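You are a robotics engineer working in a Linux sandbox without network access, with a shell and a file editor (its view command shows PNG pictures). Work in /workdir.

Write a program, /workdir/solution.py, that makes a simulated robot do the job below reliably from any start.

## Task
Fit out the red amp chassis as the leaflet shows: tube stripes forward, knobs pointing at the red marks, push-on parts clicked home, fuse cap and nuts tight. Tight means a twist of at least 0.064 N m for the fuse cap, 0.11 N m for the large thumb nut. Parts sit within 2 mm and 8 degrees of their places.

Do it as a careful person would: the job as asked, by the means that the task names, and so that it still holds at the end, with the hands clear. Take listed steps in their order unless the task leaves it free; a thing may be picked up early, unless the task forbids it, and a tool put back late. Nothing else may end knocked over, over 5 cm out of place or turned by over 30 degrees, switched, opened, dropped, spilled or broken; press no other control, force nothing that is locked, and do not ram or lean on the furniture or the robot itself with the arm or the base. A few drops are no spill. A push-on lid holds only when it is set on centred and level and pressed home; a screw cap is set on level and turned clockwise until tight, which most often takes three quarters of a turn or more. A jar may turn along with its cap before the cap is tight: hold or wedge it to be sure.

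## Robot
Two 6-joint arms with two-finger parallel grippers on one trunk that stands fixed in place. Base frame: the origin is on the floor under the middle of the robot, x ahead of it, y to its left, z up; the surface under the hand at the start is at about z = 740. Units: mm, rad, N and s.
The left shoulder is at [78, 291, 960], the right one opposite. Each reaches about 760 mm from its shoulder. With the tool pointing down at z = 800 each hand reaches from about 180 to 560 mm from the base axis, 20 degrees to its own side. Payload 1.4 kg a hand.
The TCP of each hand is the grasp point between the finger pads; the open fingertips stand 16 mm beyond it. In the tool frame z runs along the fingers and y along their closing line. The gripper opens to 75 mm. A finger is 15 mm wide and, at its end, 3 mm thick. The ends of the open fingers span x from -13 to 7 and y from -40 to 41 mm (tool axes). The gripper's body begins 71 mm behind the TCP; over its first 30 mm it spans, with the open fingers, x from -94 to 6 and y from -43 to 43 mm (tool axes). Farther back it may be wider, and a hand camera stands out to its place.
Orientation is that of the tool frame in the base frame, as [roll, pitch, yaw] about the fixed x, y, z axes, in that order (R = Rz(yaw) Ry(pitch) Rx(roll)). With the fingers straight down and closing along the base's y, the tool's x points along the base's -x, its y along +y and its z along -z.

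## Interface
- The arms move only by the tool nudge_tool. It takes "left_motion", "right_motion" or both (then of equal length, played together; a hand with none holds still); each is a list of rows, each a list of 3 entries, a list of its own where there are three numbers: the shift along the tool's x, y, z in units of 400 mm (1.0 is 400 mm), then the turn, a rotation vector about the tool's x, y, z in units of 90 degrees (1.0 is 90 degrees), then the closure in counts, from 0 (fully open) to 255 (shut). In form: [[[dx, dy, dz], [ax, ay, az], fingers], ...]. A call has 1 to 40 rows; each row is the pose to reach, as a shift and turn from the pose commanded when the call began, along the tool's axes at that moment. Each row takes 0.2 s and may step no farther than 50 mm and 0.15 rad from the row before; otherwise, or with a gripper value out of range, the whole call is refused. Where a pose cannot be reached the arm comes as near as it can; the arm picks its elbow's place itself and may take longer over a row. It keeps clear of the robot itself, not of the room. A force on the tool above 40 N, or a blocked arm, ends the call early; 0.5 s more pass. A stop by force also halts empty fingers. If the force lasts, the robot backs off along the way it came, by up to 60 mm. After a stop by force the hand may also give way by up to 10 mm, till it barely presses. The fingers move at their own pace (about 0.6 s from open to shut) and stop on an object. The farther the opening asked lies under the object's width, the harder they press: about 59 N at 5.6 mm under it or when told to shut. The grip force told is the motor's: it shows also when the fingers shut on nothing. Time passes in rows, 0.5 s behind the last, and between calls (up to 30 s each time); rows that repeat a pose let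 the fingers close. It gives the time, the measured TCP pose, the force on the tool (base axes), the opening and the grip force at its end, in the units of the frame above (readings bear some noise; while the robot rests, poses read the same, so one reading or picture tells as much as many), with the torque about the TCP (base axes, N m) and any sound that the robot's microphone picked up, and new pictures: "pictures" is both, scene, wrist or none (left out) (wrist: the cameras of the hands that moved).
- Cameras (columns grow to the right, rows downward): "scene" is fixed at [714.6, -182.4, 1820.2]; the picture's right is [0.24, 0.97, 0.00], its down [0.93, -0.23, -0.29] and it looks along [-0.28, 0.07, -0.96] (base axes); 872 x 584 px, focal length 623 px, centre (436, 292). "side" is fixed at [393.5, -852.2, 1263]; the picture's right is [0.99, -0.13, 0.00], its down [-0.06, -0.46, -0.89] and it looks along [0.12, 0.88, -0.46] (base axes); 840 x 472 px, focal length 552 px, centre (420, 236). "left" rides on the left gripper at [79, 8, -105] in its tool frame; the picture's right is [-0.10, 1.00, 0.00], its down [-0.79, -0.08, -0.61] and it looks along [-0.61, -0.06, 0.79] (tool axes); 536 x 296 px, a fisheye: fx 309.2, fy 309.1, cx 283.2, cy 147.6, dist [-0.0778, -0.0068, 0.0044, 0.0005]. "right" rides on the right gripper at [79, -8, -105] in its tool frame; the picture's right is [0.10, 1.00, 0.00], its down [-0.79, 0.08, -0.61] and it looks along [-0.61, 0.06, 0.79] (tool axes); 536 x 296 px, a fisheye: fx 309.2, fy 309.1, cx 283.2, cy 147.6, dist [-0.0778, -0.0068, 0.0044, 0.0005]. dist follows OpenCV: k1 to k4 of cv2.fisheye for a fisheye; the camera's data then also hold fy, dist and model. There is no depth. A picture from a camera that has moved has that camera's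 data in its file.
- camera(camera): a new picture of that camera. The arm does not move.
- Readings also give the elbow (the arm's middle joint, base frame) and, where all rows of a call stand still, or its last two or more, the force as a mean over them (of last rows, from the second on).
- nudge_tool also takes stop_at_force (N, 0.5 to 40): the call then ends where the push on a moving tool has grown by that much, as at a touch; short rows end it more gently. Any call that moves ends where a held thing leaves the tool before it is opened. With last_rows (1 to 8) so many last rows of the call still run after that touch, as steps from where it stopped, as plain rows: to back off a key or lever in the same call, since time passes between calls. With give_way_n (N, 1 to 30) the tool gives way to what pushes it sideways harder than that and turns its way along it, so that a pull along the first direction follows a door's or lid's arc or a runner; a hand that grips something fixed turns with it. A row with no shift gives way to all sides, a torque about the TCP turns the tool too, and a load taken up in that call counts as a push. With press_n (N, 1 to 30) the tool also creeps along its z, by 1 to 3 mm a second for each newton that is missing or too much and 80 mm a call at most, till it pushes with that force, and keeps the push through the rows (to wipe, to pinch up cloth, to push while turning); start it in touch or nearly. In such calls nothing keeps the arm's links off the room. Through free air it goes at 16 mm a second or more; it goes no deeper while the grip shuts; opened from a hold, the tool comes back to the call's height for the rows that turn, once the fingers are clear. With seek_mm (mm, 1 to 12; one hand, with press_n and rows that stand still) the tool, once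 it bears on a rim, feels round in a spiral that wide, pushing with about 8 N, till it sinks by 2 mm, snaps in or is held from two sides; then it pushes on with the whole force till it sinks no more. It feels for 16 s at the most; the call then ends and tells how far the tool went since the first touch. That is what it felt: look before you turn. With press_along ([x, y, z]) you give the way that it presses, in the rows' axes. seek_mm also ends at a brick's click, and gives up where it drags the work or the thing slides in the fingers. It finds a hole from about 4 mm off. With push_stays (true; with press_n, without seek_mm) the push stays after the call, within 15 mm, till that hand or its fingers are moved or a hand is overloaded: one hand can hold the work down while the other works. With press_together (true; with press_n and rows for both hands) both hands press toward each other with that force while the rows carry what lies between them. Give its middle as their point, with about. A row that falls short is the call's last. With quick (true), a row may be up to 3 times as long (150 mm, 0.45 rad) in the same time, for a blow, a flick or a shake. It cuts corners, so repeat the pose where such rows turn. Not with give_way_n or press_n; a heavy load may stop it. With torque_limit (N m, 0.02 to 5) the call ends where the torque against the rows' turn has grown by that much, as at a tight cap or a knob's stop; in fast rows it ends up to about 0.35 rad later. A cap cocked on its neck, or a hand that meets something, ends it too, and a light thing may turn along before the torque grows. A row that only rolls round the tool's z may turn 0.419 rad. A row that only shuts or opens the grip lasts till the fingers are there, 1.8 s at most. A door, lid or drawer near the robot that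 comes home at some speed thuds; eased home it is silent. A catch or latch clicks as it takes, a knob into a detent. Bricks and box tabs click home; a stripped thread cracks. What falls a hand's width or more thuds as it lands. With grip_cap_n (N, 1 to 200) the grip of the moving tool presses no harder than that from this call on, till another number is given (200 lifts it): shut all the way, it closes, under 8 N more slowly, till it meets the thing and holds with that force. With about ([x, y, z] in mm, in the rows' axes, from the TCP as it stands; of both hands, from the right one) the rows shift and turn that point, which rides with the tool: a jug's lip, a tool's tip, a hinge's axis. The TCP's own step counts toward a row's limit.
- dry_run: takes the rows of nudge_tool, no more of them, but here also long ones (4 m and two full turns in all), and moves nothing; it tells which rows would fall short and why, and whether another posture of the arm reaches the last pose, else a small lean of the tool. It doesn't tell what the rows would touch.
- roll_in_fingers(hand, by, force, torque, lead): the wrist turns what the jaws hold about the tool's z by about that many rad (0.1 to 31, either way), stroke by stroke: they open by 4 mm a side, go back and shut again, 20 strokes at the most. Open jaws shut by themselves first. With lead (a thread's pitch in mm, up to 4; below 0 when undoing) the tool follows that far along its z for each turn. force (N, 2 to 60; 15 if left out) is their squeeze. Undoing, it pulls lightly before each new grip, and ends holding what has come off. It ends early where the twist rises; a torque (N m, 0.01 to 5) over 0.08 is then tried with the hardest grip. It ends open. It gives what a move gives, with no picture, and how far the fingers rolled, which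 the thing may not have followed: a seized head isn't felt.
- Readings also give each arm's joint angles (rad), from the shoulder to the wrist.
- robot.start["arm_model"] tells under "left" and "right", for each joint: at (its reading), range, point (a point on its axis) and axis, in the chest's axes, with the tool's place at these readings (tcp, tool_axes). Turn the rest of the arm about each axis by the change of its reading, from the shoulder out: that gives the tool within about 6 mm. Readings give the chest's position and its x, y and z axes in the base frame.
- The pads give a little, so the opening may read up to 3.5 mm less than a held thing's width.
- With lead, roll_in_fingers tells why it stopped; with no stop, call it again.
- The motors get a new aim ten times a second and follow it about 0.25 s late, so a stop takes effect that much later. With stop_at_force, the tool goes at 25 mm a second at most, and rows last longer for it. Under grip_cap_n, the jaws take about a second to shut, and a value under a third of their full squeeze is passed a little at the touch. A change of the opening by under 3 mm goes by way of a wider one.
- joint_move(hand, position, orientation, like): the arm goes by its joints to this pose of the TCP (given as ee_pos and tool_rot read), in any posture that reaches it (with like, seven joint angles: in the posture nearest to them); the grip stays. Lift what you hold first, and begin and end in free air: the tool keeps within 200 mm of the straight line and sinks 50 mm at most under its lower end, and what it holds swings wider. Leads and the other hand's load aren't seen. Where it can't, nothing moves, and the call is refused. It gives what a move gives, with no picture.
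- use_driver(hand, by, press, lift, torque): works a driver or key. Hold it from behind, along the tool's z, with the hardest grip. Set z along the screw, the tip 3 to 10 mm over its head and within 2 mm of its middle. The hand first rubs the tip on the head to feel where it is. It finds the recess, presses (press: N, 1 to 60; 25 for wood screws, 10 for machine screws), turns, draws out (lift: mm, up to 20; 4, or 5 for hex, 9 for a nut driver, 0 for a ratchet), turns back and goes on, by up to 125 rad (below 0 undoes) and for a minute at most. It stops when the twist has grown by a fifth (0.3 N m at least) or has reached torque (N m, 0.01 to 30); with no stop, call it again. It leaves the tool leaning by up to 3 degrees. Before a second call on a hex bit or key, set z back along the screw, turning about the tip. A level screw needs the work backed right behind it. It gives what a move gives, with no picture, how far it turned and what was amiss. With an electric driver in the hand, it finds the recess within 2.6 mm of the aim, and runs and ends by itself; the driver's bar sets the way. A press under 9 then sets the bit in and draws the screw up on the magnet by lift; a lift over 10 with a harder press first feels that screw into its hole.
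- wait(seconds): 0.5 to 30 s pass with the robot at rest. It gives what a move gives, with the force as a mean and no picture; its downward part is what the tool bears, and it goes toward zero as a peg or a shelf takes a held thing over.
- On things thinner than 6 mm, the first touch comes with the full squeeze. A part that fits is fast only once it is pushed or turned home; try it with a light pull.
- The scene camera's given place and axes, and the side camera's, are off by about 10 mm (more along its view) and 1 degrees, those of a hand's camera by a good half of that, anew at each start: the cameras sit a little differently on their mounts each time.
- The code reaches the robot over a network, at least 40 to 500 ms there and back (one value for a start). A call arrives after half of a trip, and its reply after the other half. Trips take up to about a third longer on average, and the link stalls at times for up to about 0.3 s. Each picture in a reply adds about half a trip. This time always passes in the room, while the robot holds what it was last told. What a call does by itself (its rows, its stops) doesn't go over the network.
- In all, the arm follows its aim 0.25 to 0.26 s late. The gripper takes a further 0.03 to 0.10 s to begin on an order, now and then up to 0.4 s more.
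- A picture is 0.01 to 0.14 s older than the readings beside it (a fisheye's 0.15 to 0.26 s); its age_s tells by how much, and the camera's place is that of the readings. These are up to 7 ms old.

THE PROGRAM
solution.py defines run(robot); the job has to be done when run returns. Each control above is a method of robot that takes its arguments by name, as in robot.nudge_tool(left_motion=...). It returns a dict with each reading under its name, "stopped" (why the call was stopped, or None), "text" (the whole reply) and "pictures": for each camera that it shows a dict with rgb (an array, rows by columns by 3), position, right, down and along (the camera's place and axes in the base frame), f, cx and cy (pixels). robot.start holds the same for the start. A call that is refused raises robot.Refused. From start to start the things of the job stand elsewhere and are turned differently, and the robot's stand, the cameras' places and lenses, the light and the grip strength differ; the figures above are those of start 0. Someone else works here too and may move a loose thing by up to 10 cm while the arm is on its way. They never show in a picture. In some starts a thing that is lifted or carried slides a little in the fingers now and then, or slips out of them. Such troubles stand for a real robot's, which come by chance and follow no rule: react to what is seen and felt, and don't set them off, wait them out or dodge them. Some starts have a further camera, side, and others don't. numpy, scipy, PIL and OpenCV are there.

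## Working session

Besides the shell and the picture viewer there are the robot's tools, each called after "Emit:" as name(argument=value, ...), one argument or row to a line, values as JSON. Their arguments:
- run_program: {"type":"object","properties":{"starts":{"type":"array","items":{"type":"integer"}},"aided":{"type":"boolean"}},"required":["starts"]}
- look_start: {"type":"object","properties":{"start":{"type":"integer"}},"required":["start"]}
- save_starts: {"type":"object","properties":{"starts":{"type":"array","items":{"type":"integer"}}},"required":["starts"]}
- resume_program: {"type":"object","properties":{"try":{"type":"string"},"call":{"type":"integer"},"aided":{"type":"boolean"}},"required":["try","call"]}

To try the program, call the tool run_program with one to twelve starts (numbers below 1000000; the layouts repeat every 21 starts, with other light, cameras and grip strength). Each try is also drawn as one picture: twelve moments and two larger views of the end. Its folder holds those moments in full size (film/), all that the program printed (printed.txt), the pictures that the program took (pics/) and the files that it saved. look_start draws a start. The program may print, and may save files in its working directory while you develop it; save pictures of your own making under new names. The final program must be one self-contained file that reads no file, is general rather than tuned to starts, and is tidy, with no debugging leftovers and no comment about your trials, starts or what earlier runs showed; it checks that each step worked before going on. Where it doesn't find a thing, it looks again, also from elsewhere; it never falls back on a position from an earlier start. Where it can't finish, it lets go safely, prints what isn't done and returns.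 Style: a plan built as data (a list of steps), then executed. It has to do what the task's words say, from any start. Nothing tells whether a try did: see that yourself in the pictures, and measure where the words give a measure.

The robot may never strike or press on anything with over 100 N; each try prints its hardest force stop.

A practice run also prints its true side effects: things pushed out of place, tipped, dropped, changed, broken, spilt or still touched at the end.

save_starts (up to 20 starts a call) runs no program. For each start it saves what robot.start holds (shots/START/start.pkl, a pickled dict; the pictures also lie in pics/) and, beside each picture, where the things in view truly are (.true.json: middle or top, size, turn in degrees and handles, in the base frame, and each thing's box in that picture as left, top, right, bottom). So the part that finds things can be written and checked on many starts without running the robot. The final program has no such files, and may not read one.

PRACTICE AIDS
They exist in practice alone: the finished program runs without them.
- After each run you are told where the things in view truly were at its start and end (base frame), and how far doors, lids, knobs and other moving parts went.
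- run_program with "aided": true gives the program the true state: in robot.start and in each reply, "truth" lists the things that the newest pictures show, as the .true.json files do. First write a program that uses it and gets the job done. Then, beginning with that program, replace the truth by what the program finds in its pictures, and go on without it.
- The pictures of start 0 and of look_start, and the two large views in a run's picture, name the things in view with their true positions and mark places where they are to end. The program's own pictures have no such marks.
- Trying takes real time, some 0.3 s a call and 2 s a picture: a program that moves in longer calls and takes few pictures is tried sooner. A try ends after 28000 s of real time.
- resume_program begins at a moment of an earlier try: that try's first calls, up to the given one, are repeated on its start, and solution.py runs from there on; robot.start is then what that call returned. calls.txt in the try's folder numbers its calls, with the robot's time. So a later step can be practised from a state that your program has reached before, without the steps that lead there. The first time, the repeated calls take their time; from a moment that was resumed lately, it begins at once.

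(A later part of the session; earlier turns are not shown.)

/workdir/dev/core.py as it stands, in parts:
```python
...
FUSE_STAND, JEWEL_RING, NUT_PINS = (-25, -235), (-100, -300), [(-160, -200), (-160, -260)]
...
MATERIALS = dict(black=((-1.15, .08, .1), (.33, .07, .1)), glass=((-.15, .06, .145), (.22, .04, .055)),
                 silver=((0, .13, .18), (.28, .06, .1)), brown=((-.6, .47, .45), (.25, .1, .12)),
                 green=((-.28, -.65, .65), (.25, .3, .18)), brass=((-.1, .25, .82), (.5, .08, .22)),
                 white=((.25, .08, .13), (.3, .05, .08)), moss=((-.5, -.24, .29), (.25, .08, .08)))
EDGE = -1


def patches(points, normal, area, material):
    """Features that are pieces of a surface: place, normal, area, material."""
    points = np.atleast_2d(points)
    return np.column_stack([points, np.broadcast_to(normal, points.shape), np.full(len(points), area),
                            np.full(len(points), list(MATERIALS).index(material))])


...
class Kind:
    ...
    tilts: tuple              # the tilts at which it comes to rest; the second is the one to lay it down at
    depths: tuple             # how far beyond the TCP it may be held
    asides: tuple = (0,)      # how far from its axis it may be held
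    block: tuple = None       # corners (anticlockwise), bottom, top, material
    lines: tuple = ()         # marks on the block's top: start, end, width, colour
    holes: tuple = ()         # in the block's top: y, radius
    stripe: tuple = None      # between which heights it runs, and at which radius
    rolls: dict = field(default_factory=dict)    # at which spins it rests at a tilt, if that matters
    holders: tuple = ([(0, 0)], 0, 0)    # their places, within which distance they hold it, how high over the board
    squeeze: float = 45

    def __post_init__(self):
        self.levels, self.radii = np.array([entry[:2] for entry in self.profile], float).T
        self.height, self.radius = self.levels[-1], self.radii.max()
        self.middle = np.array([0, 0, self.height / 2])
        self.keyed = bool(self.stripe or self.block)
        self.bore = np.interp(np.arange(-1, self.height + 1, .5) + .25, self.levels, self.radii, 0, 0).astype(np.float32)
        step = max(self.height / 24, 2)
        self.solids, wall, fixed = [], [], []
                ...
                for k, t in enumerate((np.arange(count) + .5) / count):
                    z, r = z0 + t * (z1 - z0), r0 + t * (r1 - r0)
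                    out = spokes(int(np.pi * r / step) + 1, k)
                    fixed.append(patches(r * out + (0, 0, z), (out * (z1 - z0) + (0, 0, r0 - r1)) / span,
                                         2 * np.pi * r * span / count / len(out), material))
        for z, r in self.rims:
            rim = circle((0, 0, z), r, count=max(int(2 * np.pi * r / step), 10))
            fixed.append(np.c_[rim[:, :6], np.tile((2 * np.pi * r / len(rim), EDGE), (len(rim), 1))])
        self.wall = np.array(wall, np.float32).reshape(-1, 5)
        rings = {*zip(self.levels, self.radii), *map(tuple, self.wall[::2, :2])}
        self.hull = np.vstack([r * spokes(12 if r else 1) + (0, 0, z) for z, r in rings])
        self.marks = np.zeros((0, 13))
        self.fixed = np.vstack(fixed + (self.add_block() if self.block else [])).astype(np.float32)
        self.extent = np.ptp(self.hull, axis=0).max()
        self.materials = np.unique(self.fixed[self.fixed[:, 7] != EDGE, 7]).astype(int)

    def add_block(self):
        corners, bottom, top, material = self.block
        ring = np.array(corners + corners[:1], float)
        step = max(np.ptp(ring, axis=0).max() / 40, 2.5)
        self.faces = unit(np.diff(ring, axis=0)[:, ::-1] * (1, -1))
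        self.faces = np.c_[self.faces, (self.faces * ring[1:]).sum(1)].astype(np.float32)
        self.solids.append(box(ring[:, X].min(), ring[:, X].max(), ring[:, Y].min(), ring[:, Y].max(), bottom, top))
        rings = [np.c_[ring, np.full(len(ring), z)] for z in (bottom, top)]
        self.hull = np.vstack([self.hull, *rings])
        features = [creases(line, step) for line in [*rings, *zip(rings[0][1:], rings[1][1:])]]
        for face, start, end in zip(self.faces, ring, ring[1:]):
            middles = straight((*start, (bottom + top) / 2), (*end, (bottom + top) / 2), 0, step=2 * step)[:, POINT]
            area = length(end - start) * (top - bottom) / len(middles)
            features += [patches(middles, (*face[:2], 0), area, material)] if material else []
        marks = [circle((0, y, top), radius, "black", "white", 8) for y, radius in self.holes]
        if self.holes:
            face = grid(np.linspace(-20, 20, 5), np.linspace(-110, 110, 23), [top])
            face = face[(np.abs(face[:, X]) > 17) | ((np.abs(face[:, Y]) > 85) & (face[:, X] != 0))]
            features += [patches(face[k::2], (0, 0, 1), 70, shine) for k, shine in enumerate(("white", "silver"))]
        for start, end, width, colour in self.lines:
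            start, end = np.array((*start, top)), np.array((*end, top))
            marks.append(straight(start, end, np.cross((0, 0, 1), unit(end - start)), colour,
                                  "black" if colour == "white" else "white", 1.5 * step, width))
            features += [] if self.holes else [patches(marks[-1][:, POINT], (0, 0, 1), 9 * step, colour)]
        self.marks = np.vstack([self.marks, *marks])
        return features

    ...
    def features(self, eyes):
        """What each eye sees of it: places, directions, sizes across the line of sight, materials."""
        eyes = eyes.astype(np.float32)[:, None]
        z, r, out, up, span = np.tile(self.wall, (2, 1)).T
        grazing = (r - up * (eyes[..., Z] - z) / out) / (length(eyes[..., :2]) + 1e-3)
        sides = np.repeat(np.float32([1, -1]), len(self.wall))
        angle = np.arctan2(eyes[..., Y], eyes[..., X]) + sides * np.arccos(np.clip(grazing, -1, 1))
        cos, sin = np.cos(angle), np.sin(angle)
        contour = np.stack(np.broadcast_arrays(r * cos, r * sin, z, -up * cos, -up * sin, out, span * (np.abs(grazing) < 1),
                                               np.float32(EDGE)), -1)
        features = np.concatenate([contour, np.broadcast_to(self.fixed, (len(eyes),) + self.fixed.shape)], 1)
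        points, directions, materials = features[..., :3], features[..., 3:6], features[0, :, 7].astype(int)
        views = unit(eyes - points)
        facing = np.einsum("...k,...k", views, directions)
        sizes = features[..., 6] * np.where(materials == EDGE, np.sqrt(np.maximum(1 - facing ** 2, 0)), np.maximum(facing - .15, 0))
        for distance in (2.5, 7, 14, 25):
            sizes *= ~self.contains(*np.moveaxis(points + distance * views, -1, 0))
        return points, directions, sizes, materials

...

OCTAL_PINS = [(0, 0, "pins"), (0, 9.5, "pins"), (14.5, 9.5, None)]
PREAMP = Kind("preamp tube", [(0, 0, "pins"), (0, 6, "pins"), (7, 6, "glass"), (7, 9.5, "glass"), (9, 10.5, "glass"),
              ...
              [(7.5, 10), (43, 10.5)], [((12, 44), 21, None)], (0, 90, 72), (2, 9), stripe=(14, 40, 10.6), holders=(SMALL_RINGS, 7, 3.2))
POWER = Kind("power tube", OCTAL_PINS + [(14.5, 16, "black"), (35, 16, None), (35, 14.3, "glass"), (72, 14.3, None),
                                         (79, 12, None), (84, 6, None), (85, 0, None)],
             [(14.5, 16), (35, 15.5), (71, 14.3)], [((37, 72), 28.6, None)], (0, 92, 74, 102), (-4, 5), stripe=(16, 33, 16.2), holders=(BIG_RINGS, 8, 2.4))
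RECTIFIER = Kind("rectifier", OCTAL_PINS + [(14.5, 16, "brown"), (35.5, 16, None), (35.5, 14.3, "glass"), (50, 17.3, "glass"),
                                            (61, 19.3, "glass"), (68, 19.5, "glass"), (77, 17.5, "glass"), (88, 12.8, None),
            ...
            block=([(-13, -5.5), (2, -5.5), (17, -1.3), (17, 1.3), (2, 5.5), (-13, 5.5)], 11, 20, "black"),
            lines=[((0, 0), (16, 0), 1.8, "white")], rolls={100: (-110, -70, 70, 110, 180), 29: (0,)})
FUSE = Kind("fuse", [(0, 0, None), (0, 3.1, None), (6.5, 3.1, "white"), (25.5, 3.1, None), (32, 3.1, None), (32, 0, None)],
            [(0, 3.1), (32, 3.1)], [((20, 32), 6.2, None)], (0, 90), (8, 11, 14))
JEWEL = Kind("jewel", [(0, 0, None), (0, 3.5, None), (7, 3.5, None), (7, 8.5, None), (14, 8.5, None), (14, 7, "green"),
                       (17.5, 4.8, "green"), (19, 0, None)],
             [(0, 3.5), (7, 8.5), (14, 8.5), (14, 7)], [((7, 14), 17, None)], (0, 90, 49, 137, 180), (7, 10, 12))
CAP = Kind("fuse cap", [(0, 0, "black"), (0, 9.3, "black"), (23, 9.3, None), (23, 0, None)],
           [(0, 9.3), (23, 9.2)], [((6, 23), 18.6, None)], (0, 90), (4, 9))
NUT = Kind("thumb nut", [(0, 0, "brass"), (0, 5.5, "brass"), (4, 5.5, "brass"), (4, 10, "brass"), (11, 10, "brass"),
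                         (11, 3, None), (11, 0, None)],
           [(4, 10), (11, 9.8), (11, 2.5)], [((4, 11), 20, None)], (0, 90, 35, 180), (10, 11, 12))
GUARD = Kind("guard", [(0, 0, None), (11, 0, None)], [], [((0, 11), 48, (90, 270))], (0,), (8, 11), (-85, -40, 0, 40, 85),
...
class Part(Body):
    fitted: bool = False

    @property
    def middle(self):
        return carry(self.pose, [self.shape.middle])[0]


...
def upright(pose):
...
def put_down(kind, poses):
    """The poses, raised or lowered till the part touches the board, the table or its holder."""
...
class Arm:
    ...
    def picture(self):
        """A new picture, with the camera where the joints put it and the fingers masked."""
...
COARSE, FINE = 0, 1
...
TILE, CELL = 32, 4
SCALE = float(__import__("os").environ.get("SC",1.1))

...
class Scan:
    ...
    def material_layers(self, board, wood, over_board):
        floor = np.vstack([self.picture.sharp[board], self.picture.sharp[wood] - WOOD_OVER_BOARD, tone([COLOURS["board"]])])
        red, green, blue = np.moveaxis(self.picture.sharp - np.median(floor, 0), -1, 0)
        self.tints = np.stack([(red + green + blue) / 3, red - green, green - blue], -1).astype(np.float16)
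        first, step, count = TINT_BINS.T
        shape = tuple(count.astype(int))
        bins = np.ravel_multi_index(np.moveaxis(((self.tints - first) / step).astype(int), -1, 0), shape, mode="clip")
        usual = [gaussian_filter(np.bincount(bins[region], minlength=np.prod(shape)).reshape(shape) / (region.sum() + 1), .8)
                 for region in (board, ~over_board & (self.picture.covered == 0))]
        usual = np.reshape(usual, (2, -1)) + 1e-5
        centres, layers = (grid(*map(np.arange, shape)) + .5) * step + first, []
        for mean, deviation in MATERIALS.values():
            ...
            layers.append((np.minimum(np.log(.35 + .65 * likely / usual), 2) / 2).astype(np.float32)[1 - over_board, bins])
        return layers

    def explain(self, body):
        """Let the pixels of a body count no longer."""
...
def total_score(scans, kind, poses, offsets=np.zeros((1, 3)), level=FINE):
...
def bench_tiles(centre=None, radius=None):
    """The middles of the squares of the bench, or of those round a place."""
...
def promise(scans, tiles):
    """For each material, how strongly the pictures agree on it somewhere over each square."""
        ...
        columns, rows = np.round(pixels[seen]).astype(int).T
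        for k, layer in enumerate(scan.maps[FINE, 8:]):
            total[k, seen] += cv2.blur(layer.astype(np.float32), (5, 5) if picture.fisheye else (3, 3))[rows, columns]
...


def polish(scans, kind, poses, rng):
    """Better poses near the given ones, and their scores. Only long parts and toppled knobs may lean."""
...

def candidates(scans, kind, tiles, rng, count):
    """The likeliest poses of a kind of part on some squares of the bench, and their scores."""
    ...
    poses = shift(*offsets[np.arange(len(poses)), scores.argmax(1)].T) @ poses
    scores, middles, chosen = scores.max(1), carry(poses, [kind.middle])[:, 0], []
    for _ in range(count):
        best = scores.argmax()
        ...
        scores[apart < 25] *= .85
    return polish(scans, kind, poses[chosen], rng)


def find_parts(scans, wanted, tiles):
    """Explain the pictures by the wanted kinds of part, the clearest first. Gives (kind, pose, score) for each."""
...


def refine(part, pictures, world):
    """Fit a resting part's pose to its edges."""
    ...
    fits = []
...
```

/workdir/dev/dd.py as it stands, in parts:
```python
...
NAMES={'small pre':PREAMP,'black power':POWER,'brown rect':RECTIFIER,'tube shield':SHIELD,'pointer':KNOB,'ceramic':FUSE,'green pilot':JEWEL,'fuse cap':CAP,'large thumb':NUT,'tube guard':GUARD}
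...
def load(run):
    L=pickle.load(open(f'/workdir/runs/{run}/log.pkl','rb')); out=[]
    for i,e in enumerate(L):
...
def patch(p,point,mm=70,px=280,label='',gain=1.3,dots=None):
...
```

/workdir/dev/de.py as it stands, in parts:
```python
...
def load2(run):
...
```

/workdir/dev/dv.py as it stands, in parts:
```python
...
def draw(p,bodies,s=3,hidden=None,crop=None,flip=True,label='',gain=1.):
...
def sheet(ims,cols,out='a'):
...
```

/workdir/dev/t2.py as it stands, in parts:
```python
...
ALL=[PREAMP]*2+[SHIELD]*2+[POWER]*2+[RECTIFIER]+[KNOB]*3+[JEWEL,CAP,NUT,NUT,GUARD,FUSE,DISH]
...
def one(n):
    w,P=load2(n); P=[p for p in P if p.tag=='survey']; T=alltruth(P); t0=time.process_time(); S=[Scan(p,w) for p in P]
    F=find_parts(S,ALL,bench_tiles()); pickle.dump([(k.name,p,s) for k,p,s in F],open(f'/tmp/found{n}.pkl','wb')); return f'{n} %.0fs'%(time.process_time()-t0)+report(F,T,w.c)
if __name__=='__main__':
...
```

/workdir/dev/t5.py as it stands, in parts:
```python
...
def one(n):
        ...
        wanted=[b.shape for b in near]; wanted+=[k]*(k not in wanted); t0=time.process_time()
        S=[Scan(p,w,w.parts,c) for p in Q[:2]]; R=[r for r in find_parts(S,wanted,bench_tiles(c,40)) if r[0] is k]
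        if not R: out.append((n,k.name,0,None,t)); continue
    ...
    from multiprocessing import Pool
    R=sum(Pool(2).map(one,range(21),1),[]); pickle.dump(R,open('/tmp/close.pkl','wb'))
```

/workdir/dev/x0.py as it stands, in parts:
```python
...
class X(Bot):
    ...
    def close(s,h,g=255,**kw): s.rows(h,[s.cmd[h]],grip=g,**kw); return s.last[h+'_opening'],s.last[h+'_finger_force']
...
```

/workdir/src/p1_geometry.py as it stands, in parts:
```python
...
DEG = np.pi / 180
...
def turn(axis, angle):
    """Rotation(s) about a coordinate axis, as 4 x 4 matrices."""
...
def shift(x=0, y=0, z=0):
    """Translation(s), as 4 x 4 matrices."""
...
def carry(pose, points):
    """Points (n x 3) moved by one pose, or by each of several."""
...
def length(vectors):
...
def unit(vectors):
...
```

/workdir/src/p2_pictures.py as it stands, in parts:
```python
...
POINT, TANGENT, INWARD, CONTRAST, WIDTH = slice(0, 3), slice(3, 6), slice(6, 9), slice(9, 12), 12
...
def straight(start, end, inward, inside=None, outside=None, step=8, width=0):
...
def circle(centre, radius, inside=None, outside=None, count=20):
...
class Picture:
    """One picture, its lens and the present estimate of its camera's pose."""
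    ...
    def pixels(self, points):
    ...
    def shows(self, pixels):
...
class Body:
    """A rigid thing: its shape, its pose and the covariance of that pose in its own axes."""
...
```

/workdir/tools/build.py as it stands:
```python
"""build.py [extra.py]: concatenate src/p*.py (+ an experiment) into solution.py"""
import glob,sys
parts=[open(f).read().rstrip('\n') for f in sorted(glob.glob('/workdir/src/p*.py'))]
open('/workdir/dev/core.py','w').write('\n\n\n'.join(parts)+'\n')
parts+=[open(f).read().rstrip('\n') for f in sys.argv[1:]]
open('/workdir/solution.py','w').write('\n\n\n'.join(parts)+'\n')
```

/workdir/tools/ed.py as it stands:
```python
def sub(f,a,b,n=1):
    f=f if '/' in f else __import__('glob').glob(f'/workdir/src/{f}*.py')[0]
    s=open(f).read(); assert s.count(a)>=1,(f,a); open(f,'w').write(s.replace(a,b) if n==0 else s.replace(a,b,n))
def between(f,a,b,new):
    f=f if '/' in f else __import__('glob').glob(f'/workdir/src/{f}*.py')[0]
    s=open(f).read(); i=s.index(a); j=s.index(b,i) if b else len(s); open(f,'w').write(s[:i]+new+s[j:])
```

View /workdir/v/a.png

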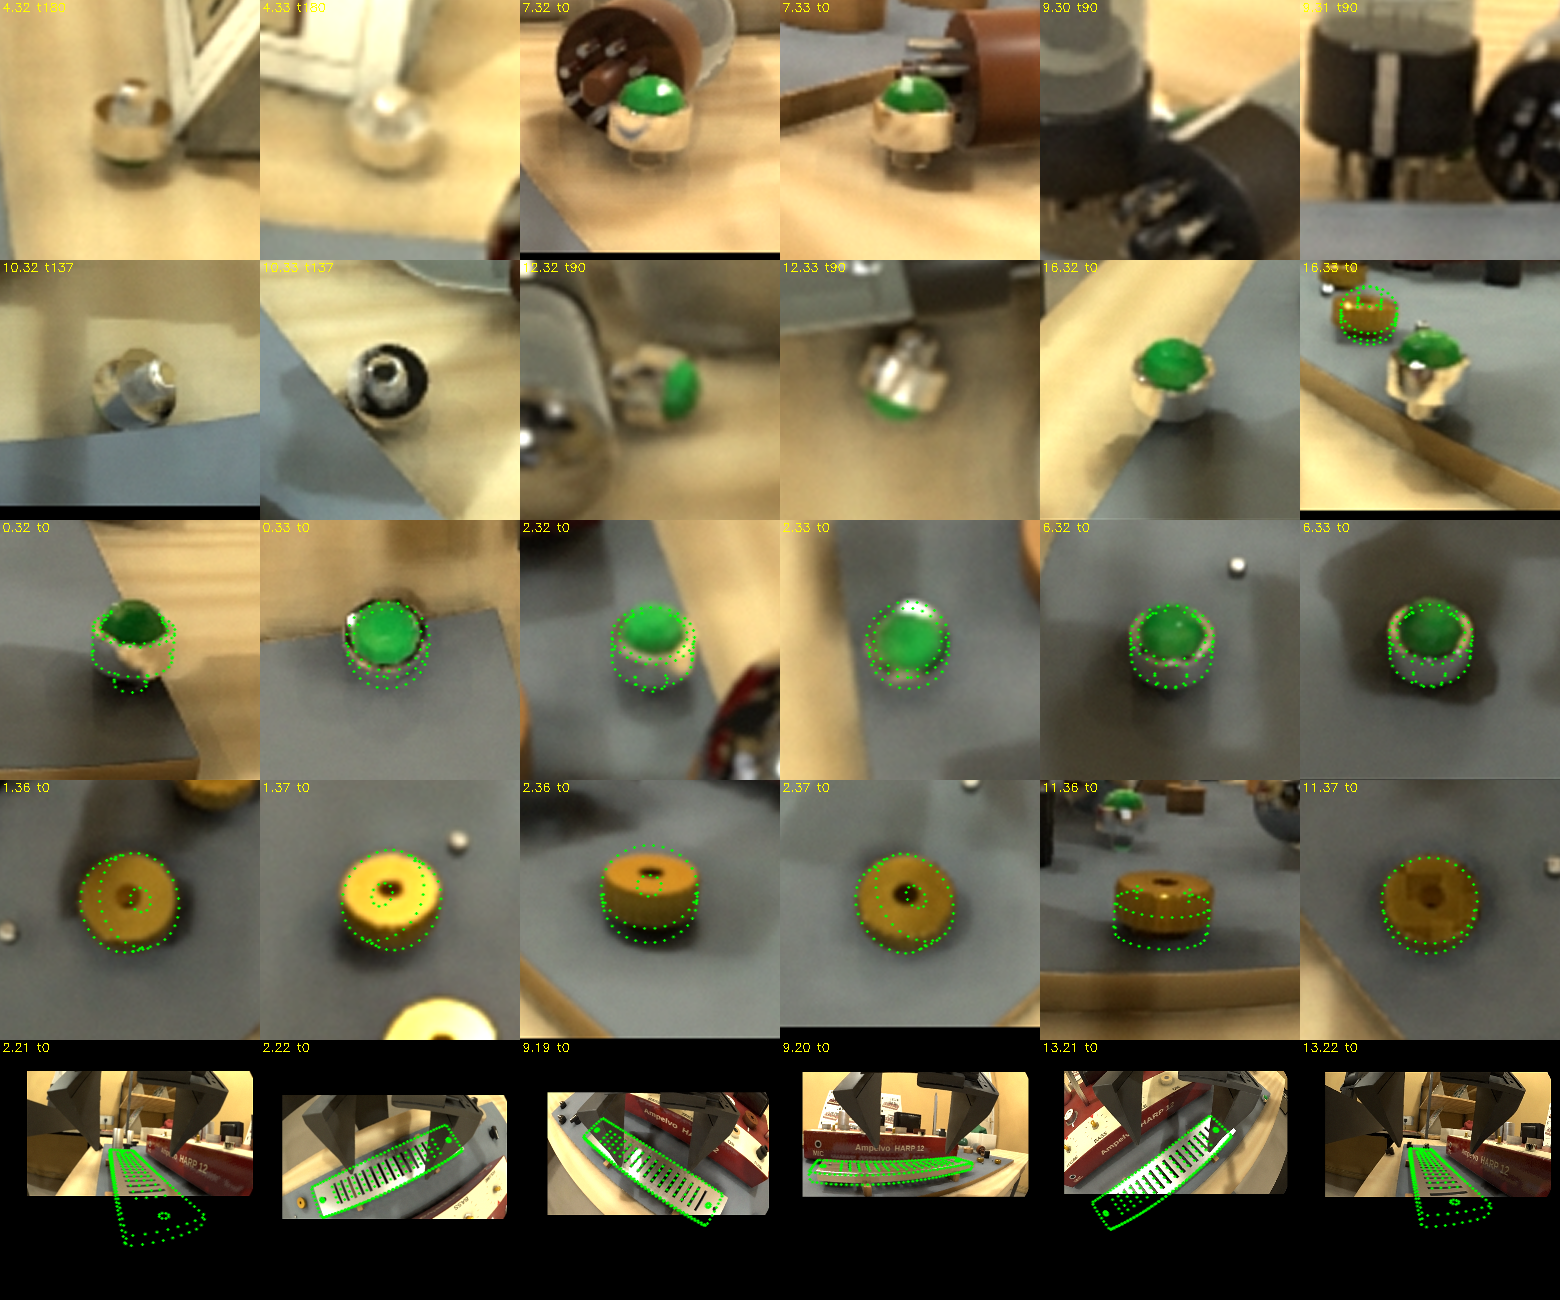

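```bash
cd /workdir; PYTHONPATH=tools python3 - <<'E'
from ed import *
sub('p3','''EDGE = -1
''','''TELLING = dict(green=3.5, line=4)
EDGE = -1
''')
sub('p3','''np.full(len(points), area),
                            np.full(len(points), list(MATERIALS).index(material))])''','''np.full(len(points), area * TELLING.get(material, 1)),
                            np.full(len(points), [*MATERIALS, "line"].index(material))])''')
sub('p3','''[patches(marks[-1][:, POINT], (0, 0, 1), 9 * step, colour)]''','''[patches(straight(start, end, 0, step=2)[:, POINT], (0, 0, 1), 8, "line")]''')
sub('p3','''        self.materials = np.unique(self.fixed[self.fixed[:, 7] != EDGE, 7]).astype(int)''','''        self.materials = np.intersect1d(self.fixed[:, 7], range(len(MATERIALS))).astype(int)''')
sub('p3','''OCTAL_PINS = [(0, 0, "pins"), (0, 9.5, "pins"), (14.5, 9.5, None)]''','''OCTAL_PINS = [(0, 0, "pins"), (0, 9.5, "pins")]''')
sub('p3','OCTAL_PINS + [(14.5, 16, "black")','OCTAL_PINS + [(14.5, 9.5, "black"), (14.5, 16, "black")')
sub('p3','OCTAL_PINS + [(14.5, 16, "brown")','OCTAL_PINS + [(14.5, 9.5, "brown"), (14.5, 16, "brown")')
sub('p3','''    squeeze: float = 45
''','''    toppled: float = .95      # how much evidence for any pose but the upright one counts
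    squeeze: float = 45
''')
sub('p3','29: (0,)})','29: (0,)}, toppled=.85)'); sub('p3','(7, 10, 12))','(7, 10, 12), toppled=.85)'); sub('p3','(0, 90), (4, 9))','(0, 90), (4, 9), toppled=.7)'); sub('p3','(10, 11, 12))','(10, 11, 12), toppled=.65)')
sub('p3','(8, 11, 14))','(8, 11, 14), holders=([FUSE_STAND], 0, 0))')
sub('p7','''        return layers

    def explain''','''        light = self.picture.sharp.mean(-1)
        return layers + [np.minimum(2.6 * cv2.morphologyEx(light, cv2.MORPH_TOPHAT, np.ones((5, 5))) - .3, 1)]

    def explain''')
sub('p7','enumerate(scan.maps[FINE, 8:])','enumerate(scan.maps[FINE, 8:-1])')
sub('p7','''def candidates(scans, kind, tiles, rng, count):''','''def candidates(scans, kind, tiles, seeds, rng, count):''')
sub('p7','return polish(scans, kind, poses[chosen], rng)','return polish(scans, kind, np.array([*poses[chosen], *seeds]), rng)')
between('p7','def find_parts','def refine','''def find_parts(scans, wanted, tiles, guesses=()):
    """Explain the pictures by the wanted kinds of part, the clearest first; places where parts were guessed go first."""
    wanted, found, rng = list(wanted), [], np.random.default_rng(0)

    def merit(kind, poses, scores):
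        places = np.array([guess.middle for guess in guesses if guess.shape is kind] + [(0, 0, 0)])
        apart = length(carry(poses, [kind.middle]) - places).min(1)
        return scores * np.where(upright(poses), 1, kind.toppled) * (1 + .4 * np.exp(-(apart / 9) ** 2))

    for _ in range(4):
        pool, promises = {}, promise(scans, tiles)
        for kind in dict.fromkeys(wanted):
            order = np.argsort(-promises[kind.materials].max(0))[:int(6 + kind.extent // 15) * (1 + wanted.count(kind))]
            seeds = [guess.pose for guess in guesses if guess.shape is kind]
            seeds += [put_down(kind, shift(*place)) for place in kind.holders[0] if length(tiles[:, :2] - place).min() < TILE]
            pool[kind] = candidates(scans, kind, tiles[order], seeds, rng, 4 + 3 * wanted.count(kind))
        fresh = {kind: scores.copy() for kind, (_, scores) in pool.items()}
        before = len(found)
        while pool:
            merits = {kind: merit(kind, *pool[kind]) for kind in pool}
            kind = max(merits, key=lambda kind: merits[kind].max())
            best = merits[kind].argmax()
            pose, score = pool[kind][0][best], pool[kind][1][best]
            if score < 3 or score < .5 * fresh[kind][best]:
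                del pool[kind]
                continue
            found.append(Part(kind, pose, None, score))
            wanted.remove(kind)
            for scan in scans:
                scan.explain(found[-1])
            pool = {kind: (poses, total_score(scans, kind, poses)[:, 0]) for kind, (poses, _) in pool.items() if kind in wanted}
        if not wanted or len(found) == before:
            break
    return found


''')
sub('p3','([(0, 0)], 0, 0)','([(9e3, 0)], 0, 0)')
sub('p4','''    fitted: bool = False
''','''    score: float = 0
    fitted: bool = False
''')
sub('p7','SCALE = float(__import__("os").environ.get("SC",1.1))','SCALE = 1.1')
sub('dev/t2.py',"F=find_parts(S,ALL,bench_tiles());","F=[(b.shape,b.pose,b.score) for b in find_parts(S,ALL,bench_tiles())];")
sub('dev/t5.py',"R=[r for r in find_parts(S,wanted,bench_tiles(c,40)) if r[0] is k]","R=[(b.shape,b.pose,b.score) for b in find_parts(S,wanted,bench_tiles(c,32),near) if b.shape is k]")
E
python3 tools/build.py; cd dev; python3 t2.py | sed -E 's/ [a-z0-9]+:[0-9]+( |$)/ /g; s/ [a-z0-9]+:[0-9]+( |$)/ /g;s/ [a-z0-9]+:[0-9]+( |$)/ /g; s/ [a-z0-9]+:[0-9]+( |$)/ /g; s/dish:[0-9]+\[BAD[^]]*\]\]//' | cut -c1-330;  python3 t5.py; python3 t6.py | cut -c1-420
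```

```text
0 28s powe:26[BAD d[ -3. -10.   3.] t97/92] nut:11[BAD d[122. -84.  10.] t180/0] knob:5[BAD d[ 180. -546.   -0.] t94/0]
1 30s nut:32[BAD d[ 2. -0.  3.] t35/0] 
2 25s prea:12 knob:7[BAD d[1. 2. 0.] t84/29]
3 27s shie:14[BAD d[128. 139. -25.] t97/0] 
4 25s fuse:13 MISSING jewel
5 28s shie:24 
6 30s  
7 33s knob:15[BAD d[ 193. -458.    0.] t0/0] knob:11[BAD d[ 189. -538.    1.] t92/0] shie:9[BAD d[165.  70. -15.] t99/0]
8 32s nut:29[BAD d[2. 0. 3.] t35/0] 
9 29s nut:36[BAD d[ 0. -2.  3.] t35/0] jewe:6[BAD d[-127.  599.   10.] t49/90]
10 30s nut:51[BAD d[ 1. -1.  3.] t35/0] jewe:4[BAD d[-25.  61.   9.] t137/137]
11 30s  nut:30[BAD d[2. 1. 0.] t180/0] knob:12[BAD d[ 247. -547.   -1.] t103/0] 
12 32s  powe:54[BAD d[-4.  2.  5.] t103/93] 
13 30s fuse:14 
14 32s powe:30[BAD d[21.  1.  1.] t92/92] 
15 37s  nut:36[BAD d[ 2. -0.  3.] t35/0] knob:10[BAD d[ 173. -407.   -1.] t93/0] MISSING rectifier
16 29s fuse:15 
17 37s  knob:7[BAD d[  99. -427.    0.] t0/0] 
18 34s prea:17 
19 39s  
20 36s fuse:10 shie:9[BAD d[226.  70. -15.] t82/0]
== preamp tube 40 missed [] score [ 6. 11. 16.] d [0.2 0.  0.5] [0.4 0.5 0.4] fit [0.39 0.51 0.64] t0.7
   BAD  3.44:s21,d2,t62/69 11.44:s16,d5
== shield 40 missed [] score [ 7. 17. 28.] d [ 0.2 -0.   0. ] [0.4 0.7 0.3] fit [0.28 0.52 0.63] t0.7
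   BAD  7.47:s7,d30,t103/90
== power tube 43 missed [] score [17. 23. 45.] d [ 0.6 -0.1  0.1] [1.  0.9 0.9] fit [0.31 0.45 0.54] t1.1
   BAD  12.26:s17,d4,t86/93 14.23:s18,d22 17.26:s23,d3,t84/92 17.38:s26,d4,t86/92
== rectifier 21 missed [] score [22. 27. 43.] d [-0.  -0.2  0.1] [1.  0.8 1.2] fit [0.42 0.46 0.62] t1.0
== knob 57 missed [2, 7] score [ 7. 11. 22.] d [ 0.7 -0.4  0.1] [1.  1.2 0.3] fit [0.29 0.43 0.59] t0.8
   BAD  0.54:s17,d4,y2 11.58:s7,d9,y2 12.58:s12,d4,y-2 13.54:s23,d3,t99/110,y-147 17.62:s19,d1,t96/110,y146
== jewel 16 missed [4, 7, 9, 10] score [ 5.  8. 14.] d [0.6 0.3 0.6] [0.8 1.  0.3] fit [0.41 0.44 0.52] t0.9
   BAD  13.32:s10,d4
== fuse cap 20 missed [] score [10. 17. 23.] d [0.4 0.4 1. ] [0.5 0.4 0.2] fit [0.51 0.67 0.79] t0.7
== thumb nut 21 missed [] score [12. 15. 18.] d [0.6 0.4 1. ] [0.8 0.7 0.4] fit [0.59 0.63 0.85] t0.7
   BAD  1.36:s22,d3,t36/0 11.36:s14,d2,t180/0
== guard 21 missed [] score [24. 35. 58.] d [0.6 0.4 1. ] [0.4 1.  0.3] fit [0.47 0.56 0.81] t1.0
   BAD  2.21:s62,d6 4.21:s67,d5 19.21:s42,d4
== fuse 19 missed [11, 15] score [3. 3. 4.] d [ 0.4 -0.   0.4] [0.2 0.3 0.2] fit [0.5  0.59 0.71] t0.7
total 26
```

```bash
cd /workdir; df -h . | tail -1; PYTHONPATH=tools python3 - <<'E'
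from ed import *
sub('p7','''    scores, middles, chosen = scores.max(1), carry(poses, [kind.middle])[:, 0], []
''','''    scores, middles, chosen = scores.max(1) * np.where(upright(poses), 1, kind.toppled), carry(poses, [kind.middle])[:, 0], []
''')
sub('p7','''    return polish(scans, kind, np.array([*poses[chosen], *seeds]), rng)''','''    seeds = [*seeds, put_down(kind, shift(*middles[chosen[0]]))]
    return polish(scans, kind, np.array([*poses[chosen], *seeds]), rng)''')
E
python3 tools/build.py; cd dev; cat > o12.py <<'E'
from dd import *
ims=[]; seen={}
for r in sorted(glob.glob('/workdir/runs/009_start*')+glob.glob('/workdir/runs/010_start*')):
    if not os.path.exists(r+'/log.pkl'): continue
    for i,e in enumerate(pickle.load(open(r+'/log.pkl','rb'))):
        if e.get('kind') and e['tag'] in('hover',) and seen.get(e['kind'],0)<2:
            seen[e['kind']]=seen.get(e['kind'],0)+1; p=Picture(e['pic']); p.pose=e['mount']; k=next(k for k in NAMES.values() if k.name==e['kind'])
            ims.append(draw(p,[Body(k,e['held'],None)],s=1.25,gain=1.4,label='')[:,150:470].copy()); cv2.putText(ims[-1],r[-12:]+f'.{i}',(3,12),0,.45,(0,255,255),1)
print(seen); sheet(ims,5)
E
rm -f ../v/a.png; python3 o12.py
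```

```text
/dev/vda        252G  3.7G   78G   5% /
{'guard': 2, 'preamp tube': 2, 'shield': 1, 'knob': 2, 'power tube': 1, 'jewel': 2, 'fuse': 2, 'fuse cap': 2, 'thumb nut': 1}
```

View /workdir/v/a.png

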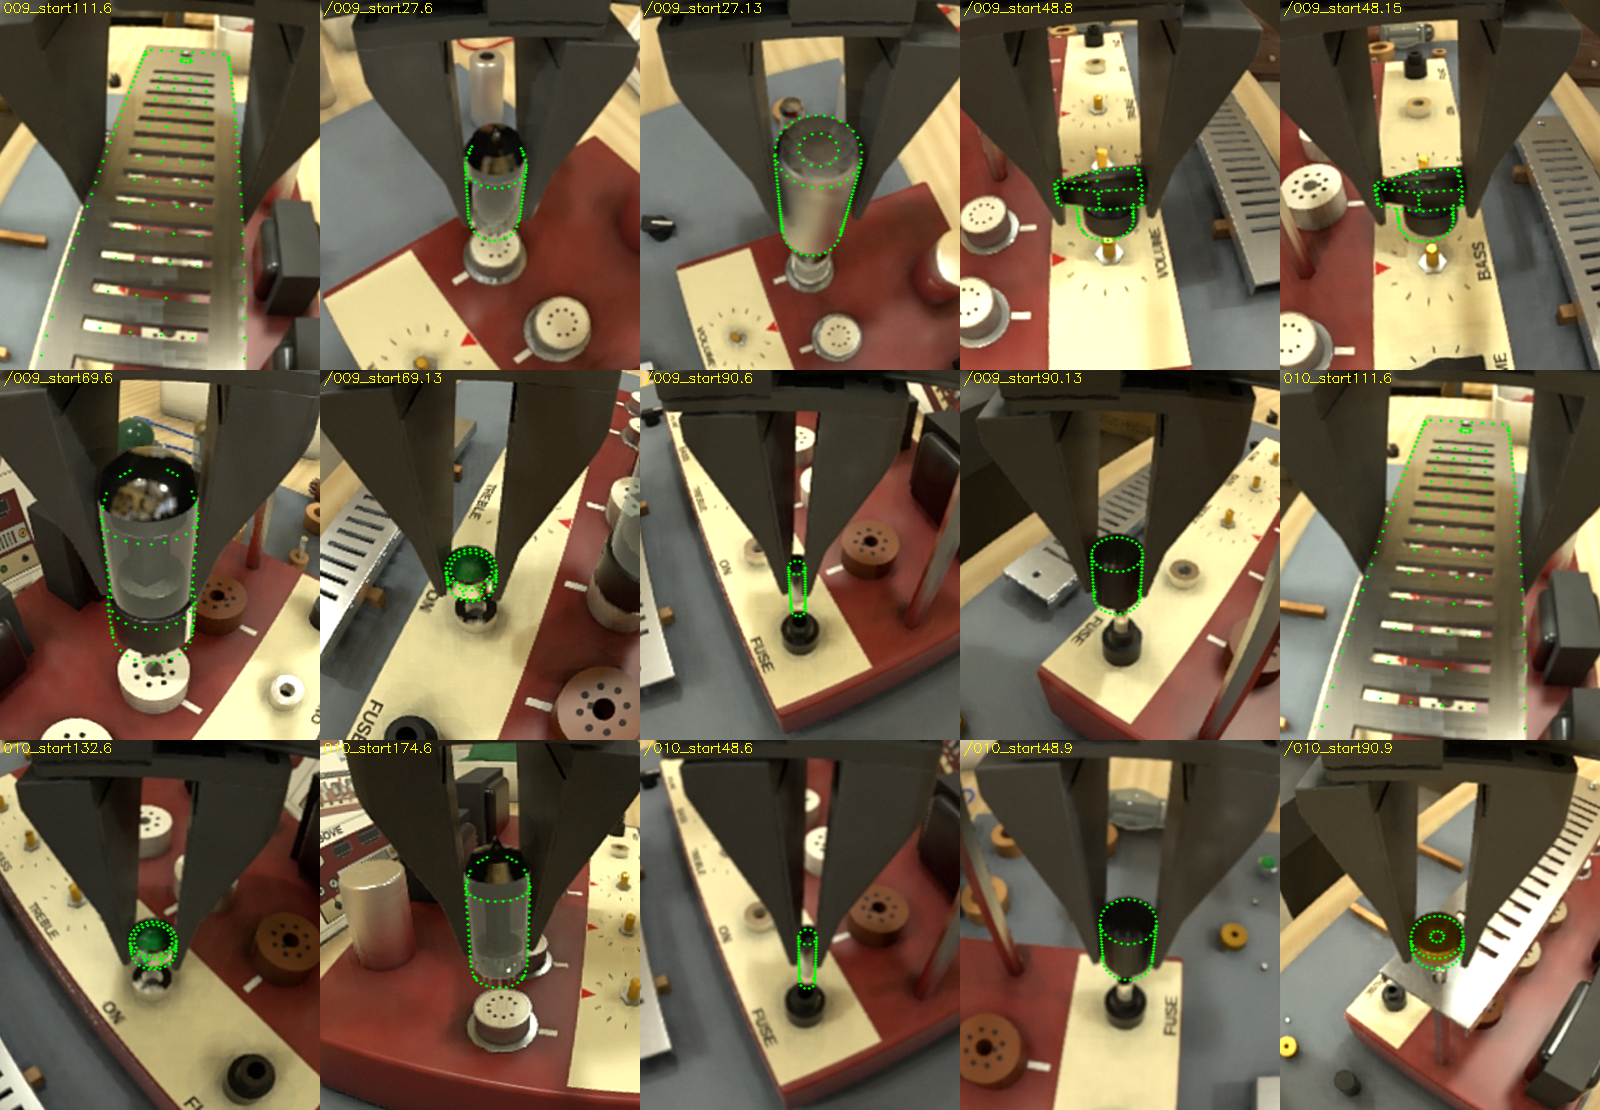

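```bash
cd /workdir; PYTHONPATH=tools python3 - <<'E'
from ed import *
sub('p3','''        self.wall = np.array(wall, np.float32).reshape(-1, 5)
''','''        self.wall = np.array(wall, np.float32).reshape(-1, 5)
        self.shoulders = np.zeros((0, 14), np.float32)
        for (z0, r0, _), (z, r, _), (z1, r1, _) in zip(self.profile, self.profile[1:], self.profile[2:]):
            if z0 < z < z1 and r0 > r > r1:
                rim = circle((0, 0, z), r, count=max(int(2 * np.pi * r / step), 10))
                normals = [-rim[:, INWARD] * rise + (0, 0, fall) for rise, fall in ((z - z0, r0 - r), (z1 - z, r - r1))]
                rim = np.column_stack([rim[:, :6], np.tile((2 * np.pi * r / len(rim), EDGE), (len(rim), 1)), *normals])
                self.shoulders = np.vstack([self.shoulders, rim]).astype(np.float32)
''')
sub('p3','''        features = np.concatenate([contour, np.broadcast_to(self.fixed, (len(eyes),) + self.fixed.shape)], 1)
''','''        shoulders, views = np.tile(self.shoulders[:, :8], (len(eyes), 1, 1)), eyes - self.shoulders[:, POINT]
        shoulders[..., 6] *= (views * self.shoulders[:, 8:11]).sum(-1) * (views * self.shoulders[:, 11:]).sum(-1) < 0
        features = np.concatenate([contour, shoulders, np.broadcast_to(self.fixed, (len(eyes),) + self.fixed.shape)], 1)
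''')
E
python3 tools/build.py; cd dev; cat > o13.py <<'E'
from t5 import *
R=pickle.load(open('/tmp/close.pkl','rb')); ims=[]
for n in (1,12,15,16,19):
    w,P=load2(n)
    for r in R:
        if r[0]==n and r[1]=='shield' and r[4]['tilt']>5:
            pose=r[3]['pose']
            for z,sg in ((0,-1),(66,1)):
                e=carry(pose,[(0,0,z)])[0]; f=lambda p: sg*unit(p.pose[:3,3]-e)@pose[:3,2]*p.shows(p.pixels(e))*(p.fisheye!=[])/length(p.pose[:3,3]-e)**.5
                p=max(P,key=f); ims.append(patch(p,e,45,160,f'{n} z{z} f{sg*unit(p.pose[:3,3]-e)@pose[:3,2]:.1f}',1.5))
for r in [r for r in R if r[1]=='shield' and r[4]['tilt']<3][:10]:
    w,P=load2(r[0]); e=carry(r[3]['pose'],[(0,0,66)])[0]; Q=[p for p in P if p.i in r[3]['i']]; p=max(Q,key=lambda p:-abs(unit(p.pose[:3,3]-e)[2]-.7)); ims.append(patch(p,e,45,160,f'{r[0]} f{unit(p.pose[:3,3]-e)[2]:.1f}',1.5))
k=0
for r in [r for r in R if r[1]=='preamp tube' and r[4]['tilt']<3]:
    w,P=load2(r[0]); c=np.array(r[4]['centre'])-w.c; nrm=-turn(Z,(r[4]['yaw']+90)*DEG)[:3,0]; p=max([p for p in P if p.i in r[3]['i']],key=lambda p:unit(p.pose[:3,3]-c)@nrm); f=unit(p.pose[:3,3]-c)@nrm
    if f>.4 and k<20: k+=1; ims.append(patch(p,c,60,160,f'{r[0]} f{f:.1f} o{r[3]["odds"].max():.0f}',1.5))
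sheet(ims,10)
E
rm -f ../v/a.png; python3 o13.py
```

```text
(no output)
```

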